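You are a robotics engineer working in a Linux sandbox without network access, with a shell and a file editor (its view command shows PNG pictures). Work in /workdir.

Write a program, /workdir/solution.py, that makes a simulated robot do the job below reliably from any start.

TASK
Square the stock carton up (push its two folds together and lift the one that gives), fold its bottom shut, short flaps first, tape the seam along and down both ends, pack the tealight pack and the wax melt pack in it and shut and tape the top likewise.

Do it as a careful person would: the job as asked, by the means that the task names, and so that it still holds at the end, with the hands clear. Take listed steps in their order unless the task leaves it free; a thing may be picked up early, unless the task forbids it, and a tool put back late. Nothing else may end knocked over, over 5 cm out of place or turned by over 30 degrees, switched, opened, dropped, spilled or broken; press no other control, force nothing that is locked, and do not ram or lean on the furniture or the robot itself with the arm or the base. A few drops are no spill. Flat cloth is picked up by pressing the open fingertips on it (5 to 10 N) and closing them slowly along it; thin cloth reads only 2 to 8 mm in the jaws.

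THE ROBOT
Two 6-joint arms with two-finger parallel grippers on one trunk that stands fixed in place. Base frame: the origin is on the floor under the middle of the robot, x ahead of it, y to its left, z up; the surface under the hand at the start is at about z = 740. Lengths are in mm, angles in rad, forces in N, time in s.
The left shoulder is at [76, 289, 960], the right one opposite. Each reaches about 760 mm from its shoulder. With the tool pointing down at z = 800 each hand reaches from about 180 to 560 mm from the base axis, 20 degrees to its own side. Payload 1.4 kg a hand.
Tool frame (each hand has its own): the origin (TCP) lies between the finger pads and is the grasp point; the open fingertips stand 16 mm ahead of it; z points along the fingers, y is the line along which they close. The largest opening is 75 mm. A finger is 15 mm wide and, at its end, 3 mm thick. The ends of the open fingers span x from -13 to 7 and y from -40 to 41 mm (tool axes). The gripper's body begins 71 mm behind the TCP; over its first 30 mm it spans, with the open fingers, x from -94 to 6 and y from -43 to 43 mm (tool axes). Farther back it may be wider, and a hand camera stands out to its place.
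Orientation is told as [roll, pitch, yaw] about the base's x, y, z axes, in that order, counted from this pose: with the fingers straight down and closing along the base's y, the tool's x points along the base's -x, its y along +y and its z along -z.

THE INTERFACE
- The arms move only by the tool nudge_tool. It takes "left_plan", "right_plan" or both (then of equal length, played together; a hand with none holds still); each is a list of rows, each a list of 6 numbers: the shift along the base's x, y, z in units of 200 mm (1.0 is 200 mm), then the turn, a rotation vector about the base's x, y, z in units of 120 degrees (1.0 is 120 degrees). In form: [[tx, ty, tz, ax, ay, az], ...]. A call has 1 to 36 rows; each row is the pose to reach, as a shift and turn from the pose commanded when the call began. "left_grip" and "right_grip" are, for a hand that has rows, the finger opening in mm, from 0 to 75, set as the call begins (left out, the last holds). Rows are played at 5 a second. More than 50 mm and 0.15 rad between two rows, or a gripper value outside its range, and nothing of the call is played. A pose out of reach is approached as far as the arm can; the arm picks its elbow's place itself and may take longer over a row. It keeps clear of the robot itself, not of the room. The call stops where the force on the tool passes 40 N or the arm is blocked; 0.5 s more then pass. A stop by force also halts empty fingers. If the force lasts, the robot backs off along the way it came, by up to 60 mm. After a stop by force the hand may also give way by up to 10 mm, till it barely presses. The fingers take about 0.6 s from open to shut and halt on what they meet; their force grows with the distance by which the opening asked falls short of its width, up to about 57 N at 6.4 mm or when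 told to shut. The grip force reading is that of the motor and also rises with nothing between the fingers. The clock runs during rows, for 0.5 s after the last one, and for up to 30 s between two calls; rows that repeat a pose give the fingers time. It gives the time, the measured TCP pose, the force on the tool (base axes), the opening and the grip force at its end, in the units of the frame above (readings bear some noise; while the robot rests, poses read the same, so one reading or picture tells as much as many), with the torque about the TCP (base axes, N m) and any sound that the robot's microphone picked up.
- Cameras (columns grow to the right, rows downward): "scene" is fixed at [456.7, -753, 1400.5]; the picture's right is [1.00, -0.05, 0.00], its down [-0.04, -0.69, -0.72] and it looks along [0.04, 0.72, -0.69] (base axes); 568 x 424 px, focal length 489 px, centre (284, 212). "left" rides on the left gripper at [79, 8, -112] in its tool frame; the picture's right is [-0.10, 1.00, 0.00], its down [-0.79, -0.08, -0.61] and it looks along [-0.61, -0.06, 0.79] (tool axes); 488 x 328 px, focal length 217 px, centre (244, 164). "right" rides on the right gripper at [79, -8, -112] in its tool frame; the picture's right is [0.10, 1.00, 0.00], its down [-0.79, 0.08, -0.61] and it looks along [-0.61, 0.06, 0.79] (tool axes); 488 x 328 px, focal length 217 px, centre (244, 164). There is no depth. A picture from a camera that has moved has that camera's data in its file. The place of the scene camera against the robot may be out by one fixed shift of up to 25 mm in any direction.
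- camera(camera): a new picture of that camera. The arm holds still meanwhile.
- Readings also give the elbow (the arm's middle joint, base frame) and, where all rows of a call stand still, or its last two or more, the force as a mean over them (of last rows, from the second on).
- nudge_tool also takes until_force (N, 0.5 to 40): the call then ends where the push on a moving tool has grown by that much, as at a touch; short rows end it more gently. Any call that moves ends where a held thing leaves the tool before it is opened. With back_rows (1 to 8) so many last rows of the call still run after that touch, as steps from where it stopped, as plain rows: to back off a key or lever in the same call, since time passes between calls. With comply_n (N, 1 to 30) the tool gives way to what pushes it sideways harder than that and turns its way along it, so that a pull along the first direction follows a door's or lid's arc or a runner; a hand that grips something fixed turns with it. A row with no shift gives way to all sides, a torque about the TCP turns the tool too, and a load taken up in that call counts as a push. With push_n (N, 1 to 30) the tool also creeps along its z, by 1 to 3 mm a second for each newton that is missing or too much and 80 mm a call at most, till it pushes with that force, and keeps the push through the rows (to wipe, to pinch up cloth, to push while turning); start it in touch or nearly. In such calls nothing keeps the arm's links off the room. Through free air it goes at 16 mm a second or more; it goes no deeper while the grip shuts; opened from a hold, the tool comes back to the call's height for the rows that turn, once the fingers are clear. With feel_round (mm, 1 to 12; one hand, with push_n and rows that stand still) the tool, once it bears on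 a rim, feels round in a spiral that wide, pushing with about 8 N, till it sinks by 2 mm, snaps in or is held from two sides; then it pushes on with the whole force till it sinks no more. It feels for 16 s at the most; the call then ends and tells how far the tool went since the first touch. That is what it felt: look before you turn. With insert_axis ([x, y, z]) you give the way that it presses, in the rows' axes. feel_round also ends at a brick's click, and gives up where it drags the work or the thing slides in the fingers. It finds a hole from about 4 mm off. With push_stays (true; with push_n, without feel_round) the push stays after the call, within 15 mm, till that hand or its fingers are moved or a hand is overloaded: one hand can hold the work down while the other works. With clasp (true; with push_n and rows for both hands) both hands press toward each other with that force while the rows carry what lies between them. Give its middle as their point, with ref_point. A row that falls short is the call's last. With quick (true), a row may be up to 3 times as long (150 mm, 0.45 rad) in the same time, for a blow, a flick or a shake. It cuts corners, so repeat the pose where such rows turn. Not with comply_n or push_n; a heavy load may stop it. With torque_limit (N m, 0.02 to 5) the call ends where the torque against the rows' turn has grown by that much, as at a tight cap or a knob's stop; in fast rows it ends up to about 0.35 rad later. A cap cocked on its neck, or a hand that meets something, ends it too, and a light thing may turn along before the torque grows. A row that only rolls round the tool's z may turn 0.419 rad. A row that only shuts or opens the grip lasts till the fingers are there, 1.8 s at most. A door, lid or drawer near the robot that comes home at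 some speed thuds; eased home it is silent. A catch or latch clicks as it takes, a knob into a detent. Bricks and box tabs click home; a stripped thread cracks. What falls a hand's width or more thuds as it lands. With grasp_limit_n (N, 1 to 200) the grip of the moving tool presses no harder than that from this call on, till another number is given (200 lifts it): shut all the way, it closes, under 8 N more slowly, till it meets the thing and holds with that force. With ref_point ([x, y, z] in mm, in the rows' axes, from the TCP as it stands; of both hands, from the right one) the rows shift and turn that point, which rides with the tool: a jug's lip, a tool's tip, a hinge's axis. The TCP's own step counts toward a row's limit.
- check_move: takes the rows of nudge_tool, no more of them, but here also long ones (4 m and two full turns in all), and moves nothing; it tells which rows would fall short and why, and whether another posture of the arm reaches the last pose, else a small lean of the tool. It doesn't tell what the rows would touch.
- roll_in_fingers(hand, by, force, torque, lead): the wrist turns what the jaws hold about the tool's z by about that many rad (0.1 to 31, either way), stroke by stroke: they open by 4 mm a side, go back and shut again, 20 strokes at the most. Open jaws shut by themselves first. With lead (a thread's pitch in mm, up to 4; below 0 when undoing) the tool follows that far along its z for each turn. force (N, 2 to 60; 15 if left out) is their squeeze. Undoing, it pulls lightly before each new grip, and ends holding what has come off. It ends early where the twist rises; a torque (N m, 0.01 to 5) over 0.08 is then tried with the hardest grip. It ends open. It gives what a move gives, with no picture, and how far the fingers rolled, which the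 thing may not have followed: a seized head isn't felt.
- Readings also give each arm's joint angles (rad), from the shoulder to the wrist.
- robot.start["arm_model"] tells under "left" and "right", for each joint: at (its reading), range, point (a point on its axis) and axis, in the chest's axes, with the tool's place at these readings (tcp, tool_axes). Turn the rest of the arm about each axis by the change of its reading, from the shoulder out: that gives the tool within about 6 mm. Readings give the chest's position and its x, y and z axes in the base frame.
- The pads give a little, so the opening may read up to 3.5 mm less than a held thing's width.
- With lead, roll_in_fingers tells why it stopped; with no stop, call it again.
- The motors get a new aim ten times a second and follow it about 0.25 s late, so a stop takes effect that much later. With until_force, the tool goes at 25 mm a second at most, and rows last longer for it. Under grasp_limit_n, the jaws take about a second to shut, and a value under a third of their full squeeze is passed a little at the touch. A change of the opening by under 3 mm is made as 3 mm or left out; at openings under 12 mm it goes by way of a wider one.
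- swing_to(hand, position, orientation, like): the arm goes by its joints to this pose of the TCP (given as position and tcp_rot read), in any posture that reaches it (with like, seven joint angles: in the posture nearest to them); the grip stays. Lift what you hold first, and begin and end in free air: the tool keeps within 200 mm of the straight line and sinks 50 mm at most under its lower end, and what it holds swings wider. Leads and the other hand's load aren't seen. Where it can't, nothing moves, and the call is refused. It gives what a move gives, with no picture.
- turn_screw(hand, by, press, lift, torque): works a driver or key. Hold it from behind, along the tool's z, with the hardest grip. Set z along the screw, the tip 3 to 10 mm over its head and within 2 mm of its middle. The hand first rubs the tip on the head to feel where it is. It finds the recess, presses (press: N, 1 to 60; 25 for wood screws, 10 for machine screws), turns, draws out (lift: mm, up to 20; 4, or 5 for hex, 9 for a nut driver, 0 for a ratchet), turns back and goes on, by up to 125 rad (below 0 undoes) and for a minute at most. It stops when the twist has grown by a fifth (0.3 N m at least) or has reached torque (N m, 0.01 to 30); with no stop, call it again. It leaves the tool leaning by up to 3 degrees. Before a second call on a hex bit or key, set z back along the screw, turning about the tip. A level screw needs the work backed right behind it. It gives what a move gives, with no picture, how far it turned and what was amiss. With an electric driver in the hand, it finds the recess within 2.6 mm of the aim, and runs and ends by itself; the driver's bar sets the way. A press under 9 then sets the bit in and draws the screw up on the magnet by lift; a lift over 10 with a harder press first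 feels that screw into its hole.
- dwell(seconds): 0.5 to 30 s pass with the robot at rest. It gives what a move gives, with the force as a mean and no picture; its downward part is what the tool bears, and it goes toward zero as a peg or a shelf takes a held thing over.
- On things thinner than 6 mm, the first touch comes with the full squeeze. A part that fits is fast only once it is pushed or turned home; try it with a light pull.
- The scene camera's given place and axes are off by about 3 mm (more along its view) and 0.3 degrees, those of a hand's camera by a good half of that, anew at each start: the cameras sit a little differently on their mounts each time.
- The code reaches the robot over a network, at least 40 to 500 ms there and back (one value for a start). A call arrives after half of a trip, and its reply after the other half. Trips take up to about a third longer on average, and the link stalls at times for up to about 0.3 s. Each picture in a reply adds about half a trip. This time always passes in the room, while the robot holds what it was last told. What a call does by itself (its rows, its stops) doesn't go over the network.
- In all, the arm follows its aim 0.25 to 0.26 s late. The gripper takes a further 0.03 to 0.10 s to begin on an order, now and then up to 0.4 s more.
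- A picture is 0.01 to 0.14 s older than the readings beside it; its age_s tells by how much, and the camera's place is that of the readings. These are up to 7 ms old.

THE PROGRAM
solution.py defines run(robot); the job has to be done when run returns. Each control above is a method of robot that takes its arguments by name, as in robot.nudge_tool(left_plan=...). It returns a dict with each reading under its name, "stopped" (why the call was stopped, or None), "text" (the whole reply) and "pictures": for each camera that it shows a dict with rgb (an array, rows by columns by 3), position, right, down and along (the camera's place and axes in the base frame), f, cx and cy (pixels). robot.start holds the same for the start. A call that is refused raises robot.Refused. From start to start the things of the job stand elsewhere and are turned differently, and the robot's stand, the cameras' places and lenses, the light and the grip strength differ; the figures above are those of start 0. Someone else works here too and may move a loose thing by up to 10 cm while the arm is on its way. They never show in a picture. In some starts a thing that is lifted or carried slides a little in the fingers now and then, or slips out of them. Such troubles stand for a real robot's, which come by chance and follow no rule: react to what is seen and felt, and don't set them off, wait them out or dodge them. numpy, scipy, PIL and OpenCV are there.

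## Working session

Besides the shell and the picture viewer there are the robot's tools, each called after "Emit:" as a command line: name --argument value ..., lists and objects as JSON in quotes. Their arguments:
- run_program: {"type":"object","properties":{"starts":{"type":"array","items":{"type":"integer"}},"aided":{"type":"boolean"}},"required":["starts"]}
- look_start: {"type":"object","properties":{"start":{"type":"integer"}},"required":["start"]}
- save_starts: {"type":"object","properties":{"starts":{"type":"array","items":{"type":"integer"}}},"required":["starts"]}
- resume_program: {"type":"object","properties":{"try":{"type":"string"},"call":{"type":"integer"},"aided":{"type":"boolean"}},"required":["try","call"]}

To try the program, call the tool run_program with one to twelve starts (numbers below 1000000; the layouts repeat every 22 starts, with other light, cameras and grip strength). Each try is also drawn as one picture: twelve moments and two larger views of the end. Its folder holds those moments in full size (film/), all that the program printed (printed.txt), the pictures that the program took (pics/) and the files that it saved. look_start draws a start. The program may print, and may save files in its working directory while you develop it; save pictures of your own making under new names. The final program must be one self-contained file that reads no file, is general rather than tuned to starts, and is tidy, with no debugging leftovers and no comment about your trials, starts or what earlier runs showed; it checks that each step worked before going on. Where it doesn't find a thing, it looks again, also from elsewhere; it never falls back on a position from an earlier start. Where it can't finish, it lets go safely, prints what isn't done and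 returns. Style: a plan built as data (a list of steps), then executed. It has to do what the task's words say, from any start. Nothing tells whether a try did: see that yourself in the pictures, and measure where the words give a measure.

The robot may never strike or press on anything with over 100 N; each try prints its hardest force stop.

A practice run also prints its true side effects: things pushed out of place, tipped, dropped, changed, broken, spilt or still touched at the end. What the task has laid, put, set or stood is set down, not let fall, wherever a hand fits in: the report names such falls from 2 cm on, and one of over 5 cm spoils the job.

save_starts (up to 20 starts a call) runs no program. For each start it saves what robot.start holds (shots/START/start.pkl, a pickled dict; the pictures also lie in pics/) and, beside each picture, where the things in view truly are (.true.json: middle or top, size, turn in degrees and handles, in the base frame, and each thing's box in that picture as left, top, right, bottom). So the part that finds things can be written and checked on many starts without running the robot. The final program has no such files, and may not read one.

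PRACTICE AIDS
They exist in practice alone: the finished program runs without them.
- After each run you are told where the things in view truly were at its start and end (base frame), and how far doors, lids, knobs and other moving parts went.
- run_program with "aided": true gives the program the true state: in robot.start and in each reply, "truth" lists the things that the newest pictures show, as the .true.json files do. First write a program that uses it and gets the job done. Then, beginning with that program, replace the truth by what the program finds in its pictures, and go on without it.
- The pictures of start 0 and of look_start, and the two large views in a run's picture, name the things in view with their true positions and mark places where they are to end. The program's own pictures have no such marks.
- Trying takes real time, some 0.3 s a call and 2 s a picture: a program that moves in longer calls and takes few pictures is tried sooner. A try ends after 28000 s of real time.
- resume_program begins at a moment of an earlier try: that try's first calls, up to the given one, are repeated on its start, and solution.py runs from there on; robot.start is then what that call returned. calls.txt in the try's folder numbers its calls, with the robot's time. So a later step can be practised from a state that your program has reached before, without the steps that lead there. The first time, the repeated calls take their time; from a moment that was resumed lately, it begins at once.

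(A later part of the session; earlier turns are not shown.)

```bash
cd /workdir && cat src/h_tape.py src/z_dev.py src/y_truth.py; cat sm.sh ed.py
```

```text
    # ------------------------------------------------------------ taping

    def hold_down(self):
        arms, carton = self.arms, self.carton
        arms.travel({LEFT: over_seam(carton, 70, 100)}, grip=75)
        self.confirm_carton(LEFT)
        arms.go({LEFT: [over_seam(carton, 70, 50), over_seam(carton, 70, 22, 3)]}, step=15)
        require(arms.tip(LEFT)[2] > carton.top[2] + 14 or min(carton.flaps[2:]) > 65, "the long flaps don't carry the fingers")
        arms.go({LEFT: over_seam(carton, 70, 0, HOLD_DOWN)}, step=8, hold=2, grip=45)
        require(arms.tip(LEFT)[2] < carton.top[2] + 14, "the flaps don't go down")

    def draw_tape(self):
        """Rolls one strip up the right end, along the seam and down the left end, and cuts it there.

        The left hand keeps the flaps down and the carton in its place.
        """
        arms, carton = self.arms, self.carton
        axes = np.column_stack([carton.along, carton.away, Z])
        origin, trim = carton.top.copy(), np.zeros(3)
        wall, deck, leg = END_WALL + ROLLER_RADIUS, ROLLER_RADIUS, -54
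        in_air, on_top, on_wall = vec(1, 1, 1), vec(1, 0, 0), vec(0, 0, 1)

        def aim(along, height, lean, push=0.0, press=0.0):
            gun = gun_standing(origin + axes @ (vec(along, 0, height) + trim), carton.along, lean)
            return bearing_gun(slipped(gun, -self.slip), 0, axes @ vec(push, 0, -press))

        def roll(free, *stops, step=10, left=None):
            """Takes the roller through the stops and trims what it then lacks in the free directions."""
            arms.go({RIGHT: [aim(*stop) for stop in stops], **({LEFT: left} if left else {})}, step=step, turn=0.08)
            p, R = slipped(gun_in_hand(arms.pose(RIGHT)), self.slip)
            at = axes.T @ (p + R @ ROLLER - origin)
            trim[:] += 0.6 * np.clip(vec(stops[-1][0], 0, stops[-1][1]) - at, -10, 10) * free
            return at

        def along_top(*places):
            return [roll(on_top, (along, deck, np.interp(along, (-100, -25, 100), (0, 10, 52)), 0, TOP_PRESS))
                    for along in places][-1]

        def along_end(side, lean, *heights):
            """Rolls along an end wall, and once more with more force where the tape isn't heard to run."""
            for start, stop in zip(heights, heights[1:]):
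                arms.heard = ""
                roll(on_wall, (side * wall, stop, lean, -side * WALL_PRESS))
                if "rip" not in arms.heard:
                    roll(on_wall, *[(side * wall, height, lean, -side * MOST_WALL_PRESS) for height in (start, stop)])

        roll(in_air, (-150, 0, -8), step=25)
        roll(in_air, (-142, leg, -8), step=15)
        at = roll(on_wall, (-wall, leg, -8), (-wall, leg, -8, WALL_PRESS),
                  left=[arms.aim[LEFT], over_seam(carton, 70, 0, HOLD_DOWN, -5)])
        require(abs(at[0] + wall) < 38, "the roller doesn't meet the carton's end")
        origin += (at[0] + wall - 4) * carton.along
        along_end(-1, -8, leg, -32)
        roll(on_wall, (-wall, -10, -8, WALL_PRESS))
        roll(0, (-wall, -8, -8, 1), (-wall, 10, -8), (-116, 21, -5), (-103, 19, -2), left=over_seam(carton, 70, 0, HOLD_DOWN))
        at = along_top(-100)
        require(abs(at[2] - deck) < 16, "the roller doesn't get on top")
        origin[2] += at[2] - deck + 2
        along_top(-75, -50, -25)

        arms.go({LEFT: [over_seam(carton, 70, 0, 3), over_seam(carton, 85, 28)]}, step=15)
        arms.go({LEFT: [beside_seam(carton, 60, 50, aside=80), beside_seam(carton, 32, 25)]}, grip=0)
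        arms.go({LEFT: beside_seam(carton, 32, 0, 3)}, step=10, hold=1)
        arms.go({LEFT: beside_seam(carton, 32, 0, HOLD_DOWN)}, step=10)
        origin += 6 * carton.along
        along_top(0, 28, 55, 80)
        for _ in range(3):
            along_top(100)
            roll(0, (104, deck, 53, 0, 2), (118, 11, 54), (130, 0, 55), (131, -20, 55))
            at = roll(on_wall, (wall - 3, -20, 55), (wall, -22, 55, -WALL_PRESS),
                      left=[arms.aim[LEFT], beside_seam(carton, 32, 0, HOLD_DOWN, 4)])
            if at[2] < -4:
                break
            origin += 10 * carton.along - 4 * Z
            trim[2] = 0
        else:
            raise Trouble("the roller doesn't get round the corner")
        along_end(1, 55, -22, -38, leg)
        arms.heard = ""
        for lean in (46, 39, 32, 25):
            roll(on_wall, (wall, leg, lean, -4.5))
            if "snap" in arms.heard:
                break
        roll(0, (wall + 8, leg, lean), (155, leg, lean), (168, -20, 25), (168, 45, 12),
             left=beside_seam(carton, 32, 0, HOLD_DOWN), step=15)
        arms.go({LEFT: [beside_seam(carton, 32, 0, 2), beside_seam(carton, 32, 40), beside_seam(carton, 85, 80, aside=110)]},
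                step=15)

    def seal(self, x, y, yaw):
        """Tapes the carton, turned so that both arms reach along its seam, and looks the strip over."""
        self.ready_gun()
        if min(self.carton.flaps[2:]) < FOLDED:
            self.fold_long_flaps(x, y, yaw)
        self.turn_to(x, y, yaw)
        require(min(self.carton.flaps[2:]) > FOLDED, "the long flaps stand open")
        self.hold_down()
        self.take_gun(0)
        arms, carton, lay_gun = self.arms, self.carton, self.set_down
        start = bearing_gun(gun_standing(carton.top - 170 * carton.along + 70 * Z, carton.along, -5))

        def carry_back():
            p, R = gun_in_hand(arms.pose(RIGHT))
            roller = p + R @ ROLLER - carton.top
            p = p + np.copysign(40, roller @ carton.along) * carton.along * (roller[2] < 0)
            arms.go({RIGHT: [bearing_gun((p + up * Z, R)) for up in (0, max(0, 70 - roller[2]))]}, step=15)
            arms.travel({RIGHT: start}, step=25, turn=0.1)
            self.set_down = lay_gun
            lay_gun()

        arms.travel({RIGHT: start}, step=25, turn=0.1)
        self.set_down = carry_back
        self.see_slip(0)
        self.draw_tape()
        carry_back()
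        self.see_carton(carton.changed(flaps=SHUT))
        self.turn_to(x, y, 0)
        cover = tape_cover(self.see_carton(), self.carton)
        require(min(cover) > 0.7, "the tape doesn't cover the seam and both ends")

    # ------------------------------------------------------------ leaving off

    def back_off(self):
        """Sets down what is held, lets go of the carton and draws the hands back."""
        arms = self.arms
        holding = [hand for hand in HANDS if self.set_down and arms.holds(hand) and arms.opening(hand) > 12]
        trouble = holding and self.attempt(self.set_down)
        for hand in set(HANDS) - set(holding):
            p, R = arms.pose(hand)
            arms.go({hand: (p, R)}, grip=min(75, arms.opening(hand) + 15), hold=2, grasp_limit_n=200)
            if p[2] < CLEAR_HEIGHT:
                arms.go({hand: [within_reach(hand, (p - 50 * R[:, 2] + up * Z, R)) for up in (10, 70)]}, step=20)
        require(not trouble, trouble)
        self.set_down = None

    def clear_hands(self):
        self.arms.travel(each(resting))


# ================= dev harness
import pickle, sys, time, re, builtins, traceback, os
np.set_printoptions(precision=1,suppress=True,linewidth=200)
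_out=open('out.txt','w'); _log=[]; _states={}; _calls=[0]; _truth={}; _job=[None]; _rows=[]
def say(*a): _out.write(' '.join(str(x) for x in a)+'\n'); _out.flush()
def print(*a): say('PRINT',*a); builtins.print(*a)
def I(v): return '('+','.join('%.0f'%x for x in v)+')'
def where():
    f=sys._getframe(2)
    while f and (f.f_code.co_name in('go','travel','grip','settle','watch','roll','shut','_go','look','_look','along_top','along_end','<listcomp>')): f=f.f_back
    return f'{f.f_code.co_name}:{f.f_lineno}'
class Counted:
    def __init__(s,r): s.r=r; s.start=r.start; s.Refused=r.Refused
    def __getattr__(s,k):
        def call(**a):
            _calls[0]+=1; r=getattr(s.r,k)(**a)
            if k=='camera': s.pic=r
            return r
        return call
def extra(s,w):
    T={t['name']:t for t in s.reply.get('truth') or []}; j=_job[0]
    if not T or not j.carton or not j.carton.standing: return ''
    C=true_carton(list(T.values())); o=''
    if w.startswith(('draw_tape','carry_back')):
        c=j.carton; A=np.column_stack([c.along,c.away,Z]); p,R=gun_in_hand(s.pose(RIGHT)); x=A.T@R[:,0]
        o=f" read{I(A.T@(p+R@ROLLER-c.top))}{np.degrees(np.arctan2(-x[0],-x[2])):.0f}"; g=T.get('blue tape gun')
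        if g and C:
            t=c.changed(place=C['c'],yaw=wrap(C['yaw'],180)); A=np.column_stack([t.along,t.away,Z]); d=A.T@(vec(*g['centre'])-g['handles'][0])
            lean=np.degrees(np.arctan2(-d[0],-d[2]))-10.8; R=gun_standing(0*X,X,lean)[1]; r=A.T@(vec(*g['centre'])-C['c']-54.5*Z)+R@ROLLER
            o+=f" true{I(r)}{lean:.0f} tilt{g['tilt']}"
    if C and w.startswith(('draw_tape','hold_down','crease','fold_top','fold_long','leave','push_short','put_in')):
        f=lambda v:'/'.join('-' if x is None else '%.0f'%x for x in v)
        o+=f" box{I(C['c'][:2])}{wrap(C['yaw'],180):.0f} a{C['a']:.0f} {f(C['up'] if C['R'][2,2]>0 else C['lo'])}"
    return o
_go0=Arms.go
def _go(s,paths,*a,**k):
    w=where()
    for h,p in paths.items():
        m=min(inverse(h,x)[1] for x in (p if isinstance(p,list) else [p]))
        if m<0: say('  !! reach',w,h,'%.2f'%m,[np.round(inverse(h,x)[0],2).tolist() for x in (p if isinstance(p,list) else [p]) if inverse(h,x)[1]==m][:1])
    s.where=w; s.stops=[]
    try: return _go0(s,paths,*a,**k)
    finally:
        o=f"{w} c{_calls[0]} t{s.reply['time_s']:.0f}"
        for h in paths: o+=f" |{h[0].upper()}{I(s.pose(h)[0])} e{I(s.pose(h)[0]-s.aim[h][0])} F{I(s.reply[h+'_force'])} w{s.opening(h):.1f}/{s.squeeze(h):.0f}"
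        try: o+=extra(s,w)
        except Exception as e: o+=' ?'+repr(e)[:40]
        if s.stops and not s.reply['stopped']: o+=' brushed '+','.join(s.stops)
        say('  .',o,' '.join(l[:170] for l in s.reply['text'].split('\n') if not re.match(r'(left_|right_|time_s|chest|left joints|right joints|stops so far)',l)))
Arms.go=_go
_play0=Arms.play
def _play(s,*a):
    r=_play0(s,*a)
    if r: s.stops.append(r[11:30])
    return r
Arms.play=_play
_look0=Arms.look
def _look(s,*hands):
    out=[]; w=where(); _truth.clear()
    for h in hands:
        out+=_look0(s,h); r=s.robot.pic
        for t in r.get('truth') or []: _truth[t['name']]=t
        p=dict(r['pictures'][h]); p['rgb']=cv2.imencode('.png',np.asarray(p['rgb'],np.uint8))[1]
        _log.append(dict(cam=h,where=w,call=_calls[0],pic=p,read=s.reading(h),w=s.opening(h),cal=s.calibration[h].copy(),truth=r.get('truth')))
    return out
if not os.environ.get('DRY'): Arms.look=_look
def truth_line():
    C=true_carton(list(_truth.values())) if _truth else None
    if C is None: return ''
    f=lambda v:'/'.join('-' if x is None else '%.0f'%x for x in v)
    return f"TRUE {I(C['c'])} yaw {C['yaw']:.0f} up {I(100*C['R'][:,2])} a {C['a']:.0f} top {f(C['up'])} bot {f(C['lo'])}"
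_fc0=find_carton
def find_carton(views,expected):
    c,q=_fc0(views,expected)
    say(f" carton #{len(_log)-1} {sys._getframe(1).f_code.co_name[:4]} q{q:.2f} {I(c.centre)} yaw {c.yaw:.0f} skew {c.skew:.0f} {I(c.flaps)}",truth_line()); return c,q
_fit0=fit
def fit(views,model,guess,spread,*a,**k):
    r=_fit0(views,model,guess,spread,*a,**k)
    if sys._getframe(1).f_code.co_name=='confirm_carton': say(f" conf #{len(_log)-1} q{r[1]:.2f} {I(r[0]-guess)}",truth_line())
    return r
_pf0=Pack.find
def _pf(s,views):
    v,q=locate(views,s.model,s.values,vec(30,30,30),pitch=15); ok=_pf0(s,views); t=_truth.get(s.name)
    say(f" {s.name} #{len(_log)-1} q{q:.2f} {I(v)}",t and f"TRUE {I(t['centre'])} {t['yaw']} tilt {t['tilt']}"); return ok
if not os.environ.get('DRY'): Pack.find=_pf
_sa0=Pack.sits_at
def _sa(s,v,seat):
    ok=_sa0(s,v,seat); t=_truth.get(s.name); say(f" seat #{len(_log)-1} {ok}",t and I(v.pose[1].T@(t['centre']-v.pose[0]))); return ok
Pack.sits_at=_sa
_fg0=Job.find_gun
def _fg(s,views):
    v,q=locate(views,gun_model,[None]*3 if s.gun is None else s.gun,vec(30,30,15),360,15); t=_truth.get('blue tape gun')
    say(f" gun #{len(_log)-1} q{q:.2f} {I(v)}",t and f"TRUE {I(t['centre'])} {t['yaw']} tilt {t['tilt']}"); return _fg0(s,views)
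if not os.environ.get('DRY'): Job.find_gun=_fg
_ss0=Job.see_slip
def _ss(s,lean):
    _ss0(s,lean); v=View(RIGHT,s.arms.robot.pic['pictures'][RIGHT],s.arms.reading(RIGHT),s.arms.opening(RIGHT),s.arms.calibration[RIGHT]); held=gun_in_hand(v.pose,lean); t=_truth.get('blue tape gun')
    say(f" slip #{len(_log)-1} {I(s.slip)} q{fit([v],lambda x:gun_parts(slipped(held,x)),s.slip,vec(6,4,10))[1]:.2f}",t and f"TRUE centre {I(held[1].T@(t['centre']-held[0]))} handle {I(held[1].T@(t['handles'][0]-held[0]))} tilt {t['tilt']}")
if not os.environ.get('DRY'): Job.see_slip=_ss
_tc0=tape_cover
def tape_cover(views,carton):
    r=_tc0(views,carton); say(' tape',np.round(r,2).tolist(),[(n,{k:v for k,v in t.items() if k not in('name','box')}) for n,t in _truth.items() if 'tape' in n and 'gun' not in n]); return [1,1,1] if TRUST_TAPE else r
def dump(j):
    a=j.arms; c=j.carton
    return pickle.dumps(dict(arms={k:getattr(a,k) for k in('calibration','slack','sent','aim','adrift','asked')},reply={k:v for k,v in a.reply.items() if k not in('pictures','truth')},job={k:getattr(j,k) for k in('gun','gun_home','edge')},
        packs={n:dict(p.__dict__) for n,p in j.packs.items()},carton=c and (c.values,c.standing,c.lower),calls=_calls[0]))
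def load(j,b):
    d=pickle.loads(b); j.arms.__dict__.update(d['arms']); j.__dict__.update(d['job']); j.carton=Carton(*d['carton']); j.arms.reply=d['reply']; _calls[0]=d['calls']
    for n,p in j.packs.items(): p.__dict__.update(d['packs'][n])
def save(): pickle.dump(_log,open('log.pkl','wb')); pickle.dump(_states,open('states.pkl','wb'))
def wrapped(i,name,step):
    def f(job,*a):
        if RESUME and _job[0] is None: load(job,pickle.load(open(f'/workdir/runs/{RESUME[0]}/states.pkl','rb'))[RESUME[1]])
        _job[0]=job; _states.setdefault(i,dump(job)); save()
        say(f"== {i} {name} call {_calls[0]} t{job.arms.reply['time_s']:.0f} real {time.time()-_t0:.0f} cpu {time.process_time():.0f}")
        step(job,*a)
        if i==0:
            say(' cal',job.arms.calibration,'edge',job.edge); T={t['name']:t for e in _log for t in e['truth'] or []}
            if T:
                C=true_carton(list(T.values())); say(' err carton',I(job.carton.centre-C['c']),'%.1f'%wrap(job.carton.yaw-C['yaw']),*[(I(v[:2]-vec(*T[n]['centre'][:2])),round(float(wrap(v[2]-T[n]['yaw'],180)),1)) for n,v in [(p.name,p.values) for p in job.packs.values()]+[('blue tape gun',job.gun)] if n in T])
    return f
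_run0=run; _t0=time.time()
def run(robot):
    steps=[(n,wrapped(i,n,s),*a) for i,(n,s,*a) in enumerate(PLAN)]
    PLAN[:]=steps[RESUME[1] if RESUME else 0:LAST+1]
    try: _run0(Counted(robot))
    except Exception: say(traceback.format_exc()); raise
    finally:
        if _job[0]: _states.setdefault(LAST+1,dump(_job[0]))
        save(); say('== end call',_calls[0],'real %.0f'%(time.time()-_t0))
RESUME=None; LAST=99; TRUST_TAPE=True

def true_carton(things):
    T={t['name'].replace('stock carton ',''):t for t in things}
    al=[T[n]['now'] for n in('left wall','right wall') if n in T]+[180-T[n]['now'] for n in('back wall',) if n in T]
    a=al[0] if al else 88; up=[T.get(f'{k} top flap',{}).get('now') for k in('right','left','front','back')]; lo=[T.get(f'{k} bottom flap',{}).get('now') for k in('right','left','front','back')]
    parts=carton_parts(a-90,[x or 0 for x in up],[x or 0 for x in lo]); P=[];Q=[]
    for i,k in enumerate(('right','left','front','back')):
        for j,nm in enumerate(('stock carton' if k=='front' else k+' wall',k+' top flap',k+' bottom flap')):
            if nm in T: P.append(parts[3*i+j].mean(0));Q.append(T[nm]['centre'])
    if len(P)<3: return None
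    P=np.array(P);Q=np.array(Q,float)
    if np.linalg.svd(P-P.mean(0))[1][1]<30: return None
    R=Rotation.align_vectors(Q-Q.mean(0),P-P.mean(0))[0].as_matrix(); c=Q.mean(0)-R@P.mean(0)
    return dict(c=c,R=R,a=a,up=up,lo=lo,parts=[p@R.T+c for p in parts],err=np.abs(P@R.T+c-Q).max(),yaw=wrap(heading(R[:,0])+90))
#!/bin/bash
# sm.sh RUN : one summary per start
for d in /workdir/runs/$1*; do echo "$(basename $d) $(grep -E '^== end' $d/out.txt) tape $(grep -E '^ tape' $d/out.txt | sed -E 's/ tape //; s/ \[\]//; s/, /,/g' | tr '\n' ' ') slip $(grep -E '^ slip' $d/out.txt | sed -E 's/ slip #[0-9]+ //; s/ TRUE.*//; s/ q0//' | tr '\n' ' ')"; grep -E '!!|Error' $d/out.txt | cut -c1-100 | sort -u | head -4; done
import glob
def path(f): return glob.glob('/workdir/src/'+f+'*')[0]
def sub(f,a,b):
    f=path(f); s=open(f).read(); assert s.count(a)==1,(f,a,s.count(a)); open(f,'w').write(s.replace(a,b))
def span(f,a,b,new):
    f=path(f); s=open(f).read(); assert s.count(a)==1,(f,a,s.count(a)); i=s.index(a); j=s.index(b,i); open(f,'w').write(s[:i]+new+s[j:])
```

```bash
cd /workdir && python3 -c "
import cv2,numpy as np
ims=[cv2.imread('runs/069_start11/my_%s.png'%n) for n in ('scene','left','right')]
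a=cv2.resize(ims[0][100:330,150:440],None,fx=2.5,fy=2.5,interpolation=cv2.INTER_CUBIC)
b=np.vstack([ims[1],ims[2]])
H=max(a.shape[0],b.shape[0])
o=np.zeros((H,a.shape[1]+b.shape[1],3),np.uint8); o[:a.shape[0],:a.shape[1]]=a; o[:b.shape[0],a.shape[1]:]=b
cv2.imwrite('v/a.png',o)"; awk '/^== 6/{n++} n==1' runs/068_start12/out.txt | cut -c1-200 | head -40
```

```text
== 6 fold the bottom's short flaps call 113 t198 real 206 cpu 13
  . fold_bottom_short_flaps:1344 c114 t201 |L(424,100,1036) e(-0,0,-1) F(7,-2,3) w0.0/39 |R(451,-179,1045) e(-1,-0,-2) F(-2,-2,0) w44.8/0 
 conf #36 q0.85 (3,3,-0,0,-0,-0,0,2) TRUE (458,-73,869) yaw 3 up (3,0,-100) a 88 top 0/0/1/0 bot 0/1/0/-0
  . fold_bottom_short_flaps:1347 c117 t204 |L(434,60,906) e(-1,-1,-1) F(-5,3,0) w0.0/39 
  . bend_short_flaps:1305 c118 t205 |R(452,-179,986) e(0,1,-0) F(5,2,2) w44.8/0 
  . bend_short_flaps:1306 c119 t207 |R(451,-180,986) e(0,1,-0) F(2,1,2) w2.7/51 
  . bend_short_flaps:1308 c120 t210 |R(451,-128,969) e(2,5,1) F(-5,-7,-0) w2.7/51 
  . bend_short_flaps:1309 c121 t211 |R(451,-132,971) e(1,1,3) F(-2,-5,-1) w39.7/0 
  . bend_short_flaps:1310 c122 t212 |R(451,-124,1013) e(2,1,-0) F(3,3,0) w39.7/0 
  . fold_bottom_short_flaps:1350 c123 t216 |R(436,-223,1020) e(-0,-0,-1) F(-1,2,1) w39.7/0 
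  . fold_bottom_short_flaps:1351 c124 t217 |R(439,-220,977) e(3,-1,-0) F(1,-1,2) w74.8/0 
  . push_short_flaps:1321 c125 t221 |R(433,-174,894) e(11,14,12) F(2,0,5) w74.8/2 box(460,-72)4 a88 122/1/0/-0 
  . crease:1326 c126 t222 |R(434,-172,893) e(5,9,9) F(-3,-1,4) w54.8/0 box(459,-79)5 a88 128/1/0/-0 
  . crease:1326 c127 t223 |R(437,-175,891) e(5,7,8) F(-2,-1,-0) w33.8/3 box(460,-82)6 a86 143/1/0/-0 
  . crease:1326 c129 t226 |R(438,-179,889) e(4,3,5) F(-6,-1,1) w20.0/3 box(461,-80)6 a86 159/1/0/-0 brushed row 3 (right hand): 
  . fold_bottom_short_flaps:1354 c130 t228 |L(423,102,974) e(-1,-1,-1) F(0,1,-3) w75.1/0 
  . push_short_flaps:1321 c131 t232 |L(413,61,870) e(1,5,-5) F(1,2,0) w74.8/0 box(459,-100)9 a84 159/3/0/-0 
  . crease:1326 c132 t234 |L(418,55,877) e(-1,10,-3) F(-3,6,1) w54.5/0 box(460,-97)9 a86 159/2/0/-0 
  . crease:1326 c133 t235 |L(421,51,880) e(-2,6,-1) F(-8,7,0) w34.6/0 box(459,-93)9 a86 159/2/0/-0 
  . crease:1326 c134 t236 |L(423,46,881) e(-2,3,-2) F(-9,6,-2) w19.2/0 box(459,-93)9 a86 159/3/0/-0 
  . leave_short_flap:1332 c135 t237 |R(436,-174,895) e(2,-1,-1) F(1,0,-1) w74.8/0 box(458,-94)8 a87 116/2/0/-0 
  . leave_short_flap:1333 c136 t239 |R(439,-243,1009) e(1,-1,0) F(-8,2,-3) w74.8/0 box(459,-95)8 a87 114/2/0/-0 
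  . leave_short_flap:1332 c137 t240 |L(427,34,896) e(1,-0,-0) F(8,-6,0) w74.5/0 box(464,-121)10 a88 104/2/0/-0 
  . leave_short_flap:1333 c138 t242 |L(421,102,1007) e(-3,-1,-2) F(7,-2,2) w74.5/0 box(464,-122)10 a88 104/2/0/-0 
  . see_carton:956 c139 t244 |L(346,68,1084) e(2,-2,0) F(2,-1,1) w74.5/0 |R(344,-208,1083) e(1,0,-1) F(1,-0,-2) w74.8/0 
 carton #38 see_ q0.85 (454,-117,871) yaw 10 skew 3 (1,91,11,-1) TRUE (464,-122,871) yaw 10 up (0,0,-100) a 88 top 0/0/0/1 bot 104/2/0/-0
PRINT Could not fold the bottom's short flaps: the short flaps are not folded in
  . back_off:1592 c144 t248 |L(346,67,1085) e(1,-1,1) F(-4,4,-5) w74.5/0 
  . back_off:1592 c145 t249 |R(345,-208,1086) e(1,0,2) F(-1,-1,-3) w74.8/0 
  . see_carton:956 c146 t251 |L(350,23,1084) e(-1,1,-0) F(-5,5,-6) w74.5/0 |R(351,-256,1083) e(0,-0,-1) F(4,1,2) w74.8/0 
 carton #40 see_ q0.84 (454,-119,871) yaw 10 skew 3 (2,91,8,-0) TRUE (464,-122,871) yaw 10 up (0,0,-100) a 88 top 0/0/0/1 bot 104/2/0/-0
```

View /workdir/v/a.png

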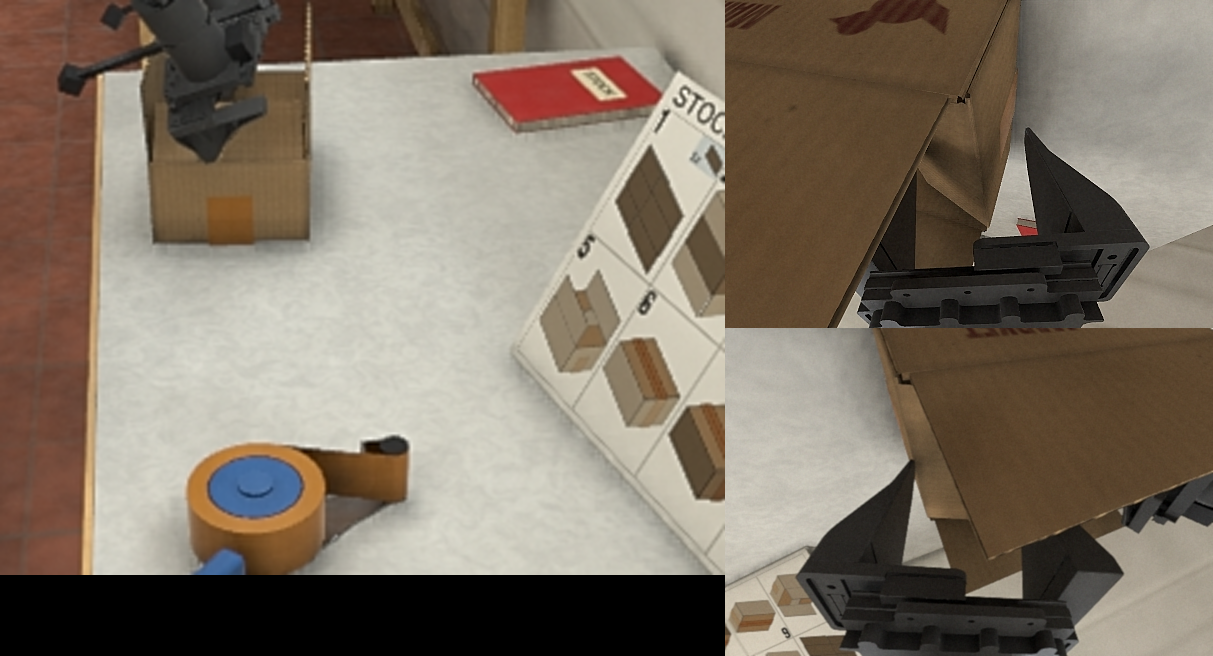

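```bash
cd /workdir && for d in runs/067_start* runs/068_start*; do echo "$d"; awk '/^== 14/{n++} n==0{if($1=="carton")l=$0} n==1&&!p{print l;p=1} n==1' $d/out.txt | grep -E 'carton #|conf|push_short|crease' | head -4 | cut -c1-215 | sed -E 's/ up \([^)]*\)//; s/ bot .*//; s/ w7[0-9.]*\/[0-9]*//g'; done
```

```text
runs/067_start3
 carton #84 see_ q0.95 (451,90,794) yaw -4 skew -3 (-10,-12,3,1) TRUE (464,86,793) yaw -4 a 88 top -12/-12/-1/1
 carton #86 conf q0.83 (448,87,794) yaw -4 skew -3 (-11,-11,3,-4) TRUE (464,86,793) yaw -4 a 88 top -12/-12/-1/1
  . push_short_flaps:1319 c308 t580 |L(438,190,819) e(10,-17,12) F(1,-2,4) |R(429,1,862) e(19,37,65) F(-6,-3,22) box(463,86)-4 a88 69/114/-1/1 
  . crease:1324 c310 t583 |R(438,0,858) e(20,25,56) F(-6,-4,18) w55.2/0 box(468,92)-1 a88 73/103/-1/1 
runs/067_start4
 carton #94 see_ q0.80 (457,91,794) yaw -4 skew -2 (-12,-12,3,-0) TRUE (452,91,793) yaw -4 a 88 top -12/-12/-1/1
 carton #96 conf q0.81 (458,89,794) yaw -4 skew -2 (-12,-12,3,-5) TRUE (452,91,793) yaw -4 a 88 top -12/-12/-1/1
  . push_short_flaps:1319 c334 t601 |L(442,190,817) e(8,-18,10) F(3,-3,3) |R(431,-11,814) e(15,23,18) F(-0,2,4) box(451,91)-4 a88 122/116/-1/0 
  . crease:1324 c336 t603 |R(433,-8,812) e(7,15,11) F(-2,-1,3) w55.8/1 box(451,91)-4 a88 132/102/-1/0 
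runs/067_start5
 carton #101 see_ q0.94 (450,90,794) yaw -4 skew -3 (-11,-12,5,1) TRUE (462,90,793) yaw -3 a 88 top -12/-12/-1/1
 carton #103 conf q0.83 (448,86,794) yaw -4 skew -4 (-11,-12,5,-4) TRUE (462,90,793) yaw -3 a 88 top -12/-12/-1/1
  . push_short_flaps:1319 c354 t709 |L(436,190,818) e(9,-17,11) F(1,-2,3) |R(424,-10,818) e(15,25,21) F(0,4,4) box(461,91)-3 a88 116/116/-1/1 
  . crease:1324 c356 t712 |R(425,-9,815) e(7,15,13) F(-4,-2,2) w56.0/1 box(461,91)-3 a88 127/102/-1/1 
runs/067_start6
 carton #91 see_ q0.95 (451,89,794) yaw -5 skew -3 (-11,-12,5,-0) TRUE (455,87,793) yaw -5 a 88 top -12/-12/-1/1
 carton #93 conf q0.86 (449,89,794) yaw -5 skew -3 (-11,-12,5,-5) TRUE (455,87,793) yaw -5 a 88 top -12/-12/-1/1
  . push_short_flaps:1319 c319 t674 |L(438,189,816) e(7,-17,10) F(2,-4,4) |R(424,-12,816) e(17,24,19) F(1,3,5) box(454,87)-5 a88 121/117/-1/0 
  . crease:1324 c321 t678 |R(426,-9,815) e(9,15,13) F(-4,-1,3) w60.2/1 box(454,87)-5 a88 128/104/-1/0 
runs/067_start7
 carton #93 see_ q0.93 (445,75,794) yaw -7 skew -2 (-12,-7,6,2) TRUE (444,76,793) yaw -5 a 88 top -12/-12/-0/-2
 carton #95 conf q0.83 (447,74,794) yaw -7 skew -2 (-12,-11,6,-4) TRUE (444,76,793) yaw -5 a 88 top -12/-12/-0/-2
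  . push_short_flaps:1319 c327 t589 |L(438,174,819) e(10,-18,13) F(2,-4,4) |R(413,-24,815) e(15,24,17) F(-1,1,2) box(442,77)-4 a88 125/116/-0/-2 
  . crease:1324 c329 t592 |R(415,-20,815) e(7,18,13) F(-2,0,3) w55.0/1 box(442,77)-4 a88 132/104/-0/-2 
runs/067_start8
 carton #99 see_ q0.93 (458,90,794) yaw -6 skew -3 (-11,-12,8,0) TRUE (466,92,793) yaw -5 a 88 top -12/-12/-1/1
 carton #101 conf q0.87 (456,88,794) yaw -5 skew -3 (-12,-12,8,-4) TRUE (466,92,793) yaw -5 a 88 top -12/-12/-1/1
  . push_short_flaps:1319 c345 t624 |L(447,190,817) e(8,-17,11) F(0,-2,4) |R(428,-11,814) e(16,24,17) F(0,2,3) box(465,93)-5 a88 119/115/-1/0 
  . crease:1324 c347 t626 |R(431,-8,813) e(8,16,12) F(-6,-3,1) w55.5/0 box(465,93)-5 a88 127/103/-1/0 
runs/068_start10
 carton #87 see_ q0.94 (444,90,794) yaw -5 skew -3 (-12,-13,3,-1) TRUE (444,85,793) yaw -5 a 88 top -12/-12/-2/1
 conf #89 q0.83 (0,-0,-0,0,1,0,0,-4) TRUE (444,85,793) yaw -5 a 88 top -12/-12/-2/1
  . push_short_flaps:1321 c306 t618 |L(432,191,819) e(7,-17,11) F(0,-4,4) |R(417,-9,820) e(17,28,22) F(1,3,4) box(443,85)-5 a88 113/115/-2/1 
  . crease:1326 c308 t621 |R(418,-7,816) e(9,18,13) F(-4,-0,2) w55.8/1 box(443,85)-5 a88 124/102/-2/1 
runs/068_start11
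 carton #104 see_ q0.94 (445,102,794) yaw -5 skew -3 (-11,-12,5,2) TRUE (449,97,793) yaw -7 a 88 top -12/-12/0/-1
 conf #111 q0.94 (-2,-0,0,-0,-1,0,0,-3) TRUE (449,97,793) yaw -7 a 88 top -12/-12/0/-1
  . push_short_flaps:1321 c373 t654 |L(433,202,820) e(7,-18,11) F(0,-2,4) |R(423,11,865) e(22,37,68) F(-6,-3,21) box(448,98)-7 a88 68/111/0/-1 
  . crease:1326 c375 t657 |R(430,11,861) e(19,24,58) F(-8,-6,18) w54.7/0 box(453,104)-5 a88 72/100/0/-1 
runs/068_start12
runs/068_start13
 carton #91 see_ q0.92 (449,89,794) yaw -5 skew -3 (-11,-12,4,1) TRUE (452,86,793) yaw -4 a 88 top -12/-12/-1/1
 conf #93 q0.82 (0,-2,0,-0,-0,-0,0,-5) TRUE (452,86,793) yaw -4 a 88 top -12/-12/-1/1
  . push_short_flaps:1321 c318 t572 |L(440,189,822) e(12,-19,14) F(0,-3,4) |R(420,-10,818) e(15,28,20) F(0,2,3) box(450,87)-3 a88 115/113/-1/1 
  . crease:1326 c320 t575 |R(421,-10,816) e(6,16,13) F(-6,-4,3) w54.9/1 box(450,87)-3 a88 127/100/-1/1 
runs/068_start14
 carton #93 see_ q0.92 (446,83,794) yaw -5 skew -2 (-11,-12,6,0) TRUE (462,83,793) yaw -4 a 88 top -12/-12/-1/1
 conf #95 q0.79 (-1,-1,0,-1,0,-0,0,-5) TRUE (462,83,793) yaw -4 a 88 top -12/-12/-1/1
  . push_short_flaps:1321 c342 t730 |L(434,183,819) e(7,-19,12) F(1,-2,4) |R(417,-15,819) e(15,29,21) F(0,3,4) box(461,83)-4 a88 115/112/-1/1 
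  . crease:1326 c344 t733 |R(418,-14,815) e(7,17,12) F(-6,-4,4) w54.9/0 box(461,83)-4 a88 128/101/-1/1 
runs/068_start15
 carton #87 see_ q0.93 (450,94,794) yaw -5 skew -3 (-11,-12,6,1) TRUE (448,91,793) yaw -5 a 88 top -12/-12/-1/1
 conf #89 q0.93 (-1,-2,-0,-0,-0,0,0,-2) TRUE (448,91,793) yaw -5 a 88 top -12/-12/-1/1
  . push_short_flaps:1321 c311 t583 |L(438,196,819) e(8,-17,11) F(1,-2,5) |R(423,-8,818) e(16,25,20) F(1,2,4) box(445,91)-6 a88 117/114/-1/0 
  . crease:1326 c313 t586 |R(424,-5,816) e(7,15,14) F(-5,-2,3) w55.0/1 box(445,91)-5 a88 127/101/-1/0 
```

```bash
cd /workdir && cat dm.py | head -60; awk '/^== 13/{n++} n==1' runs/068_start11/out.txt | cut -c1-260 | tail -22; grep -h -c "leant" runs/06[78]*/out.txt | tr '\n' ' '
```

```text
import sys; sys.argv=sys.argv[:1]+[]
exec(open('/workdir/dry2.py').read())
def near(A,B): return min((round(float(np.linalg.norm(q[:,None]-p[None],axis=2).min()-r-s)),a,b) for a,(q,r) in A.items() for b,(p,s) in B.items())
def cart(x,y,yaw,lower=OPEN,flaps=SHUT): return Carton([x,y,yaw,0,*flaps],True,lower)
def gunat(c,al,h,lean): return gun_standing(c.top+al*c.along+h*Z,c.along,lean)
  . put_in:1417 c334 t591 |R(330,-300,1011) e(-0,0,1) F(4,1,4) w39.6/0 box(453,96)-6 a88 -12/-12/0/1 
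  . see_pack:976 c335 t593 |L(313,359,956) e(-0,1,-0) F(0,-1,2) w55.7/0 
 wax melt pack #98 q1.00 (396,335,-0) TRUE (409,326,758) -2.0 tilt 0
  . take_pack:1025 c337 t596 |L(397,335,842) e(1,0,1) F(-0,-0,2) w74.7/0 
 wax melt pack #99 q1.00 (395,329,-1) TRUE (409,326,758) -2.0 tilt 0
  . take_pack:1034 c339 t598 |L(396,330,771) e(0,1,-0) F(-1,2,2) w74.7/0 
  . take_pack:1036 c340 t601 |L(395,329,769) e(-1,1,-2) F(-0,1,1) w52.5/25 
  . take_pack:1041 c341 t602 |L(395,328,816) e(-1,-1,-4) F(1,-0,-3) w52.5/24 
  . put_in:1446 c342 t604 |L(396,327,981) e(1,-1,-0) F(-6,1,-4) w52.5/25 box(453,96)-6 a88 -12/-12/0/1 
 seat #100 True (-12,-2,12)
  . put_in:1449 c344 t610 |L(451,111,986) e(0,-0,-3) F(-2,2,-3) w52.5/25 box(453,96)-6 a88 -12/-12/0/1 
 seat #101 True (-3,8,14)
 conf #102 q0.72 (-3,0,-0,0,0,0,-4,0) TRUE (453,96,793) yaw -6 up (-0,0,100) a 88 top -12/-12/0/1 bot 90/90/90/90
  . put_in:1452 c347 t613 |L(420,120,827) e(-2,0,-4) F(-3,2,0) w52.5/25 box(453,96)-6 a88 -12/-12/0/1 
  . put_in:1454 c348 t615 |L(430,114,794) e(8,-4,14) F(-3,2,5) w52.5/24 box(453,96)-6 a88 -12/-12/-2/1 the left forearm leant on something, up to 5 N
  . put_in:1455 c349 t617 |L(430,114,796) e(0,0,0) F(0,-0,0) w63.5/0 box(453,96)-6 a88 -12/-12/-2/1 brushed out of reach left hand out of reach, approached as far as the arm can: row 1 (row 1: the arm can't take that pose from this posture; short by 0.0 mm and
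PRINT Could not pack the wax melt pack: a pose was out of reach
  . back_off:1592 c350 t618 |R(329,-301,1011) e(-0,-1,0) F(4,2,1) w54.6/0 
  . back_off:1592 c351 t619 |L(435,110,785) e(5,-4,-10) F(3,-3,6) w74.3/0 the left forearm leant on something, up to 7 N
  . back_off:1594 c352 t621 |L(424,120,891) e(-11,8,-25) F(-0,1,-3) w74.5/0 the left forearm leant on something, up to 7 N
  . see_carton:956 c353 t624 |L(335,245,983) e(-11,6,-24) F(5,-2,3) w74.5/0 |R(345,-39,1006) e(-2,-1,-1) F(-6,-4,-4) w54.6/0 
 carton #104 see_ q0.94 (445,102,794) yaw -5 skew -3 (-11,-12,5,2) TRUE (449,97,793) yaw -7 up (0,-0,100) a 88 top -12/-12/0/-1 bot 90/90/90/90
0 0 0 0 0 0 0 4 0 0 0 0 
```

```bash
cd /workdir && for d in runs/067_start* runs/068_start*; do echo "$d"; awk '/^== 13/{n++} /^== 14/{n=9} n==1' $d/out.txt | grep -E 'put_in|wax melt' | tail -4 | cut -c1-170 ; done 2>/dev/null | sed -E 's/  \. put_in:[0-9]+ c[0-9]+ t[0-9]+//' | head -70
```

```text
runs/067_start3
 |L(426,109,782) e(4,-2,2) F(-0,-0,4) w52.6/27 box(468,86)-3 a88 -12/-12/-2/2 
 |L(426,109,783) e(4,-3,3) F(2,-0,-1) w63.6/0 box(466,86)-3 a88 -12/-12/-3/2 
 |L(451,113,951) e(-1,-0,-2) F(-0,-1,-2) w63.6/0 box(464,86)-4 a88 -12/-12/-1/1 
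 wax melt pack #82 q1.00 (422,111,84) TRUE (434,108,765) -97.0 tilt 3
runs/067_start4
 |L(432,108,783) e(-1,-0,3) F(-1,1,4) w52.5/24 box(456,91)-4 a88 -12/-12/-0/1 
 |L(431,109,781) e(-1,0,1) F(-5,3,2) w64.5/0 box(453,91)-4 a88 -12/-12/-3/1 
 |L(459,112,949) e(-2,1,-4) F(-7,2,-4) w64.5/0 box(452,91)-4 a88 -12/-12/-1/1 
 wax melt pack #92 q0.98 (424,107,88) TRUE (419,108,765) -92.0 tilt 0
runs/067_start5
 |R(329,-300,1011) e(-1,0,1) F(4,1,3) w39.6/0 box(462,91)-3 a88 -12/-12/0/1 
 wax melt pack #90 q1.00 (404,333,1) TRUE (412,334,758) 1.0 tilt 0
 wax melt pack #91 q1.00 (403,330,0) TRUE (412,334,758) 1.0 tilt 0
PRINT Could not pack the wax melt pack: stopped in row 4 (left hand): the held thing left the tool; the commanded pose is now the measured one
runs/067_start6
 |L(426,108,780) e(1,-0,-0) F(1,-2,3) w51.3/27 box(457,88)-5 a88 -12/-12/-3/1 
 |L(426,108,779) e(1,-1,-1) F(1,-1,2) w64.5/0 box(457,86)-5 a88 -12/-12/-3/1 
 |L(453,111,952) e(-1,1,-1) F(-2,1,-3) w64.5/0 box(455,87)-5 a88 -12/-12/-1/1 
 wax melt pack #89 q0.98 (422,107,84) TRUE (424,108,765) 84.0 tilt 3
runs/067_start7
 |L(431,90,793) e(1,-2,13) F(-1,-0,7) w51.0/26 box(451,76)-5 a88 -12/-12/0/-2 
 |L(432,89,787) e(2,-3,7) F(-2,-0,3) w63.8/0 box(445,76)-5 a88 -12/-12/-0/-2 
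 |L(461,92,951) e(1,-0,-2) F(3,-2,-1) w64.0/0 box(444,76)-5 a88 -12/-12/-0/-2 
 wax melt pack #91 q0.98 (416,90,84) TRUE (411,96,765) -95.0 tilt 3
runs/067_start8
 |L(432,108,780) e(1,-2,0) F(0,-1,2) w52.4/25 box(469,93)-4 a88 -12/-12/-2/1 
 |L(431,107,781) e(1,-2,1) F(-0,1,1) w63.5/0 box(468,92)-5 a88 -12/-12/-3/1 
 |L(459,111,951) e(-0,-0,-2) F(6,-4,1) w63.5/0 box(466,92)-5 a88 -12/-12/-1/1 
 wax melt pack #97 q0.95 (426,108,84) TRUE (435,111,765) 85.0 tilt 3
runs/068_start10
 |L(421,108,785) e(0,1,5) F(-0,-2,5) w52.6/25 box(448,84)-5 a88 -12/-12/0/1 
 |L(421,108,783) e(1,-0,3) F(-0,1,2) w63.6/0 box(445,84)-5 a88 -12/-12/-2/1 
 |L(449,111,952) e(-1,1,-1) F(1,-1,-1) w63.6/0 box(444,85)-5 a88 -12/-12/-2/1 
 wax melt pack #85 q0.95 (413,106,86) TRUE (412,102,765) 85.0 tilt 0
runs/068_start11
 |L(420,120,827) e(-2,0,-4) F(-3,2,0) w52.5/25 box(453,96)-6 a88 -12/-12/0/1 
 |L(430,114,794) e(8,-4,14) F(-3,2,5) w52.5/24 box(453,96)-6 a88 -12/-12/-2/1 the left forearm leant on something, up to 5 N
 |L(430,114,796) e(0,0,0) F(0,-0,0) w63.5/0 box(453,96)-6 a88 -12/-12/-2/1 brushed out of reach left hand out of reach, approached as far as the 
PRINT Could not pack the wax melt pack: a pose was out of reach
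runs/068_start12
runs/068_start13
 |L(426,107,781) e(0,-1,1) F(-0,-1,3) w52.4/28 box(457,86)-4 a88 -12/-12/0/1 
 |L(428,107,780) e(1,-1,0) F(2,-2,2) w63.5/0 box(453,86)-4 a88 -12/-12/-3/1 
 |L(457,110,952) e(2,0,-1) F(6,-5,1) w63.5/0 box(452,86)-4 a88 -12/-12/-1/1 
 wax melt pack #89 q1.00 (420,107,86) TRUE (418,107,765) -94.0 tilt 3
runs/068_start14
 |R(326,-300,1010) e(-4,0,-0) F(4,1,4) w39.6/0 box(466,83)-4 a88 -12/-12/1/1 
 wax melt pack #82 q1.00 (400,332,-0) TRUE (413,328,758) 0.0 tilt 0
 wax melt pack #83 q1.00 (400,329,-1) TRUE (413,328,758) 0.0 tilt 0
PRINT Could not pack the wax melt pack: stopped in row 4 (left hand): the held thing left the tool; the commanded pose is now the measured one
runs/068_start15
 |L(424,108,782) e(3,-4,2) F(1,-2,4) w52.6/29 box(447,89)-4 a88 -12/-12/-4/1 
 |L(422,109,782) e(2,-3,2) F(-2,0,2) w63.4/0 box(450,90)-4 a88 -12/-12/-2/1 
 |L(449,113,952) e(-0,-1,-1) F(0,0,-2) w63.6/0 box(448,91)-5 a88 -12/-12/-1/1 
 wax melt pack #85 q1.00 (422,110,85) TRUE (420,108,765) -95.0 tilt 0
```

```bash
cd /workdir && cat dry2.py | head -90; grep -n "def parts" -A22 coll.py
```

```text
"""dry2.py LAYOUT... : kinematic dry run: reach, arm-arm, hand-table, hand-carton on travel"""
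import sys,os,pickle,json
os.environ['DRY']='1'; os.makedirs('/tmp/dry',exist_ok=True); os.chdir('/tmp/dry')
SRC=''.join(open('/workdir/src/'+f).read() for f in sorted(os.listdir('/workdir/src')) if f[0]<'z' and f.endswith('.py'))
exec(SRC.replace('origin += (at','_ = (at').replace('origin[2] +=','_ =').replace('trim[:] +=','_ =').replace('if at[2] < -4','if 1'))
def seg(a,b,n): return np.linspace(vec(*a),vec(*b),n)
def parts(h,pose,w):
    p,R=pose; P={}
    poly=[(5,16),(-7,16),(-30,-18),(-55,-45),(-92,-65),(-92,-78),(7,-78),(5,16)]
    e=np.vstack([seg(a,b,5) for a,b in zip(poly,poly[1:])]); th=np.interp(e[:,1],[-70,16],[20,3])
    q=np.vstack([np.c_[e[:,0],s*(w/2+k*th),e[:,1]] for k in(0,1) for s in(1,-1)]); P['fing']=(q[q[:,2]<0]@R.T+p,0); P['tip']=(q[q[:,2]>=0]@R.T+p,0)
    P['body']=(np.array([(x,y,z) for x in np.linspace(-94,6,4) for y in np.linspace(-43,43,4) for z in(-71,-101)])@R.T+p,0)
    cy=8*SIDE[h]; P['rod']=(seg((-20,0,-115),(85,cy,-118),8)@R.T+p,6); P['cam']=(vec(85,cy,-118)[None]@R.T+p,17)
    P['wrist']=(seg((-44,0,-110),(-44,0,-166),3)@R.T+p,32)
    J=chain(h,inverse(h,pose)[0])[1]; P['motor']=(seg(J[3],J[4],3),38); P['fore']=(seg(J[2],J[3],10),28)
    return P
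def to_block(q,B):
    c=B.mean(0); A=np.array([B[4]-B[0],B[2]-B[0],B[1]-B[0]])/2; s=np.linalg.norm(A,axis=1); d=np.abs((q-c)@(A/s[:,None]).T)-s
    return (np.linalg.norm(np.maximum(d,0),axis=1)+np.minimum(d.max(1),0)).min()
def apart(A,B):
    f=lambda P:(np.vstack([q for q,r in P.values()]),np.concatenate([[r]*len(q) for q,r in P.values()]))
    (a,ra),(b,rb)=f(A),f(B); return (np.linalg.norm(a[:,None]-b[None],axis=2)-ra[:,None]-rb[None]).min()
class Fake:
    class Refused(Exception): pass
    def __init__(s,i): s.start=pickle.load(open(f'/workdir/shots/{i}/start.pkl','rb')); s.s=dict(s.start,text=''); s.n=0; s.rows=0
    def nudge_tool(s,**a):
        s.s=dict(s.s); s.n+=1
        for h in HANDS:
            if h+'_plan' in a:
                r=vec(*a[h+'_plan'][-1]); R=spin(r[3:]*np.radians(120))@Rotation.from_euler('xyz',s.s[h+'_tcp_rot']).as_matrix()
                s.s[h+'_position']=list(vec(*s.s[h+'_position'])+r[:3]*200); s.s[h+'_tcp_rot']=list(Rotation.from_matrix(R).as_euler('xyz')); n=len(a[h+'_plan'])
                if h+'_grip' in a: s.s[h+'_grip_width']=a[h+'_grip']
        s.rows+=n; return s.s
    def swing_to(s,**k): return s.s
    def dwell(s,**k): return s.s
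def require(*a): pass
Arms.look=lambda s,*h:[]
Pack.find=lambda s,v:True; Pack.sits_at=lambda s,*a:True
Job.find_gun=lambda s,v:True
Job.see_slip=lambda s,l:None
Job.confirm_carton=lambda s,*h:None
find_carton0=find_carton
def find_carton(v,e): return e,1
def tape_cover(*a): return [1]
FRICTION=LOAD_FRICTION=SAG=np.zeros(6)
go0=Arms.go; seen={}
def go(s,paths,step=30,turn=0.1,grip=None,*a,**k):
    f=sys._getframe(1); trav=False
    while f.f_code.co_name in('go','travel','grip','settle','watch','roll','shut','along_top','along_end','see_carton','see_pack'): trav|=f.f_code.co_name=='travel'; f=f.f_back
    w=f'{f.f_code.co_name}:'+SRC.split('\n')[f.f_lineno-1].strip()[:60]
    P={h:p if isinstance(p,list) else [p] for h,p in paths.items()}
    keys=[{h:p[min(i,len(p)-1)] for h,p in P.items()} for i in range(max(map(len,P.values())))]
    bad={}
    def note(k,v,lim):
        if v<lim: bad[k]=min(bad.get(k,1e9),v)
    for row in filled([{h:s.aim[h] for h in P}]+keys,30,0.15):
        H={}
        for h in HANDS:
            pose=row.get(h,s.aim[h]); q,m=inverse(h,pose); H[h]=parts(h,pose,s.opening(h))
            if h not in row: continue
            j=np.argmin(np.r_[q-LIMITS[:,0],LIMITS[:,1]-q]); note(f'{h[0]} reach'+('span' if min((q-LIMITS[:,0]).min(),(LIMITS[:,1]-q).min())>m else f'q{j%6}{"-+"[j//6]}'),100*m,3)
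            for n,(q,r) in H[h].items():
                if n not in('tip','fing'): note(f'{h[0]} {n}-table',q[:,2].min()-r-740,8)
                note(f'{h[0]} {n}-platform',np.maximum(q[:,0]-170,q[:,2]-880).min()-r,15)
                if trav and J.carton is not None and f.f_code.co_name not in('survey',):
                    c=EXP[0] or J.carton; note(f'{h[0]} {n}-carton',min(to_block(q,B) for B in c.parts)-r,12)
                if trav:
                    for p in J.packs.values():
                        if p.values[0] is not None and not J.set_down: note(f'{h[0]} {n}-{p.name[:3]}',to_block(q,p.model(p.values)[0][2][0])-r,8)
        note("arms",apart(*H.values()),int(os.environ.get("GAP",62)))
    if bad:
        o=f"{STEP[0]:2d} {w} {({k:round(float(v)) for k,v in bad.items()})}"; key=(STEP[0],w,tuple(bad))
        if key not in seen: print(LAY,o)
        seen[key]=1
    return go0(s,paths,step,turn,grip,*a,**k)
Arms.go=go; EXP=[None]; STEP=[0]
sc0=Job.see_carton
def sc(s,*e,**k):
    EXP[0]=e[0] if e else None; r=sc0(s,*e,**k); EXP[0]=None; return r
Job.see_carton=sc
EDGE={4:380,12:380,8:230,15:230,17:230,18:230}
last=int(os.environ.get('LAST',99))
for LAY in map(int,sys.argv[1:]):
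    T={t['name']:t for c in('scene','left','right') for t in json.load(open(f'/workdir/shots/{LAY}/pics/000_{c}.true.json'))['things']}
    F=Fake(LAY); J=Job(F); C=true_carton(list(T.values())); STEP[0]=0
    J.arms.travel({h:within_reach(h,raised(J.arms.aim[h],30)) for h in HANDS})
    for spots in SURVEY: J.arms.travel({h:lookout(h,vec(*sp,TABLE),o) for h,(sp,o) in spots.items()})
    J.carton=Carton([*C['c'][:2],C['yaw'],FLAT,*OPEN],False,OPEN); J.edge=EDGE.get(LAY,280); g=T.get('blue tape gun',dict(centre=(502,-541),yaw=10)); J.gun=vec(*g['centre'][:2],g['yaw'])
    for p in J.packs.values(): p.values=vec(*T[p.name]['centre'][:2],T[p.name]['yaw'])
    for STEP[0],(n,s,*a) in list(enumerate(PLAN))[1:last+1]: s(J,*a)
5:def parts(h,pose,w):
6-    p,R=pose; P={}
7-    poly=[(5,16),(-7,16),(-30,-18),(-55,-45),(-92,-65),(-92,-78),(7,-78),(5,16)]
8-    e=np.vstack([seg(a,b,8) for a,b in zip(poly,poly[1:])]); th=np.interp(e[:,1],[-70,16],[26,3])
9-    for nm,s in(('f+',1),('f-',-1)):
10-        q=np.vstack([np.c_[e[:,0],s*(w/2+k*th),e[:,1]] for k in(0,1)]); P[nm]=(q[q[:,2]<0]@R.T+p,0); P['t'+nm[1]]=(q[q[:,2]>=0]@R.T+p,0)
11-    P['body']=(np.array([(x,y,z) for x in np.linspace(-94,6,6) for y in np.linspace(-43,43,7) for z in(-71,-86,-101)])@R.T+p,0)
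12-    cy=8*-SGN[h]
13-    P['rod']=(seg((-20,0,-115),(85,cy,-118),15)@R.T+p,6); P['cam']=(V(85,cy,-118)[None]@R.T+p,17)
14-    P['wrist']=(seg((-44,0,-110),(-44,0,-166),4)@R.T+p,32)
15-    _,_,J,_=fk(h,ik(h,p,R)[0],True); P['motor']=(seg(J[3],J[4],4),38); P['forearm']=(seg(J[2],J[3],14),28)
16-    return P
17-def plates(K,fl,low=131):
18-    """upper flaps: fl=(left,right,near,far) angles"""
19-    c,n,f=K; B={}
20-    for nm,o,t,half,hh,a in(('L',n*110,f,77,47,fl[0]),('R',-n*110,f,77,47,fl[1]),('N',-f*80,n,109,51,fl[2]),('F',f*80,n,109,51,fl[3])):
21-        m=unit(o); d=cosd(a)*Z-sind(a)*m; e=cosd(a)*m+sind(a)*Z
22-        B[nm]=(c+o+hh*Z+40*d+1.75*e,np.column_stack([d,t,e]),V(40,half,1.75))
23-        B[nm.lower()]=(c+o+1.75*m+(hh-low)/2*Z,np.column_stack([Z,t,m]),V((hh+low)/2,half+5,1.75))
24-    return B
25-def dist(P,B,lim=25):
26-    o={}
27-    for a,(q,r) in P.items():
```

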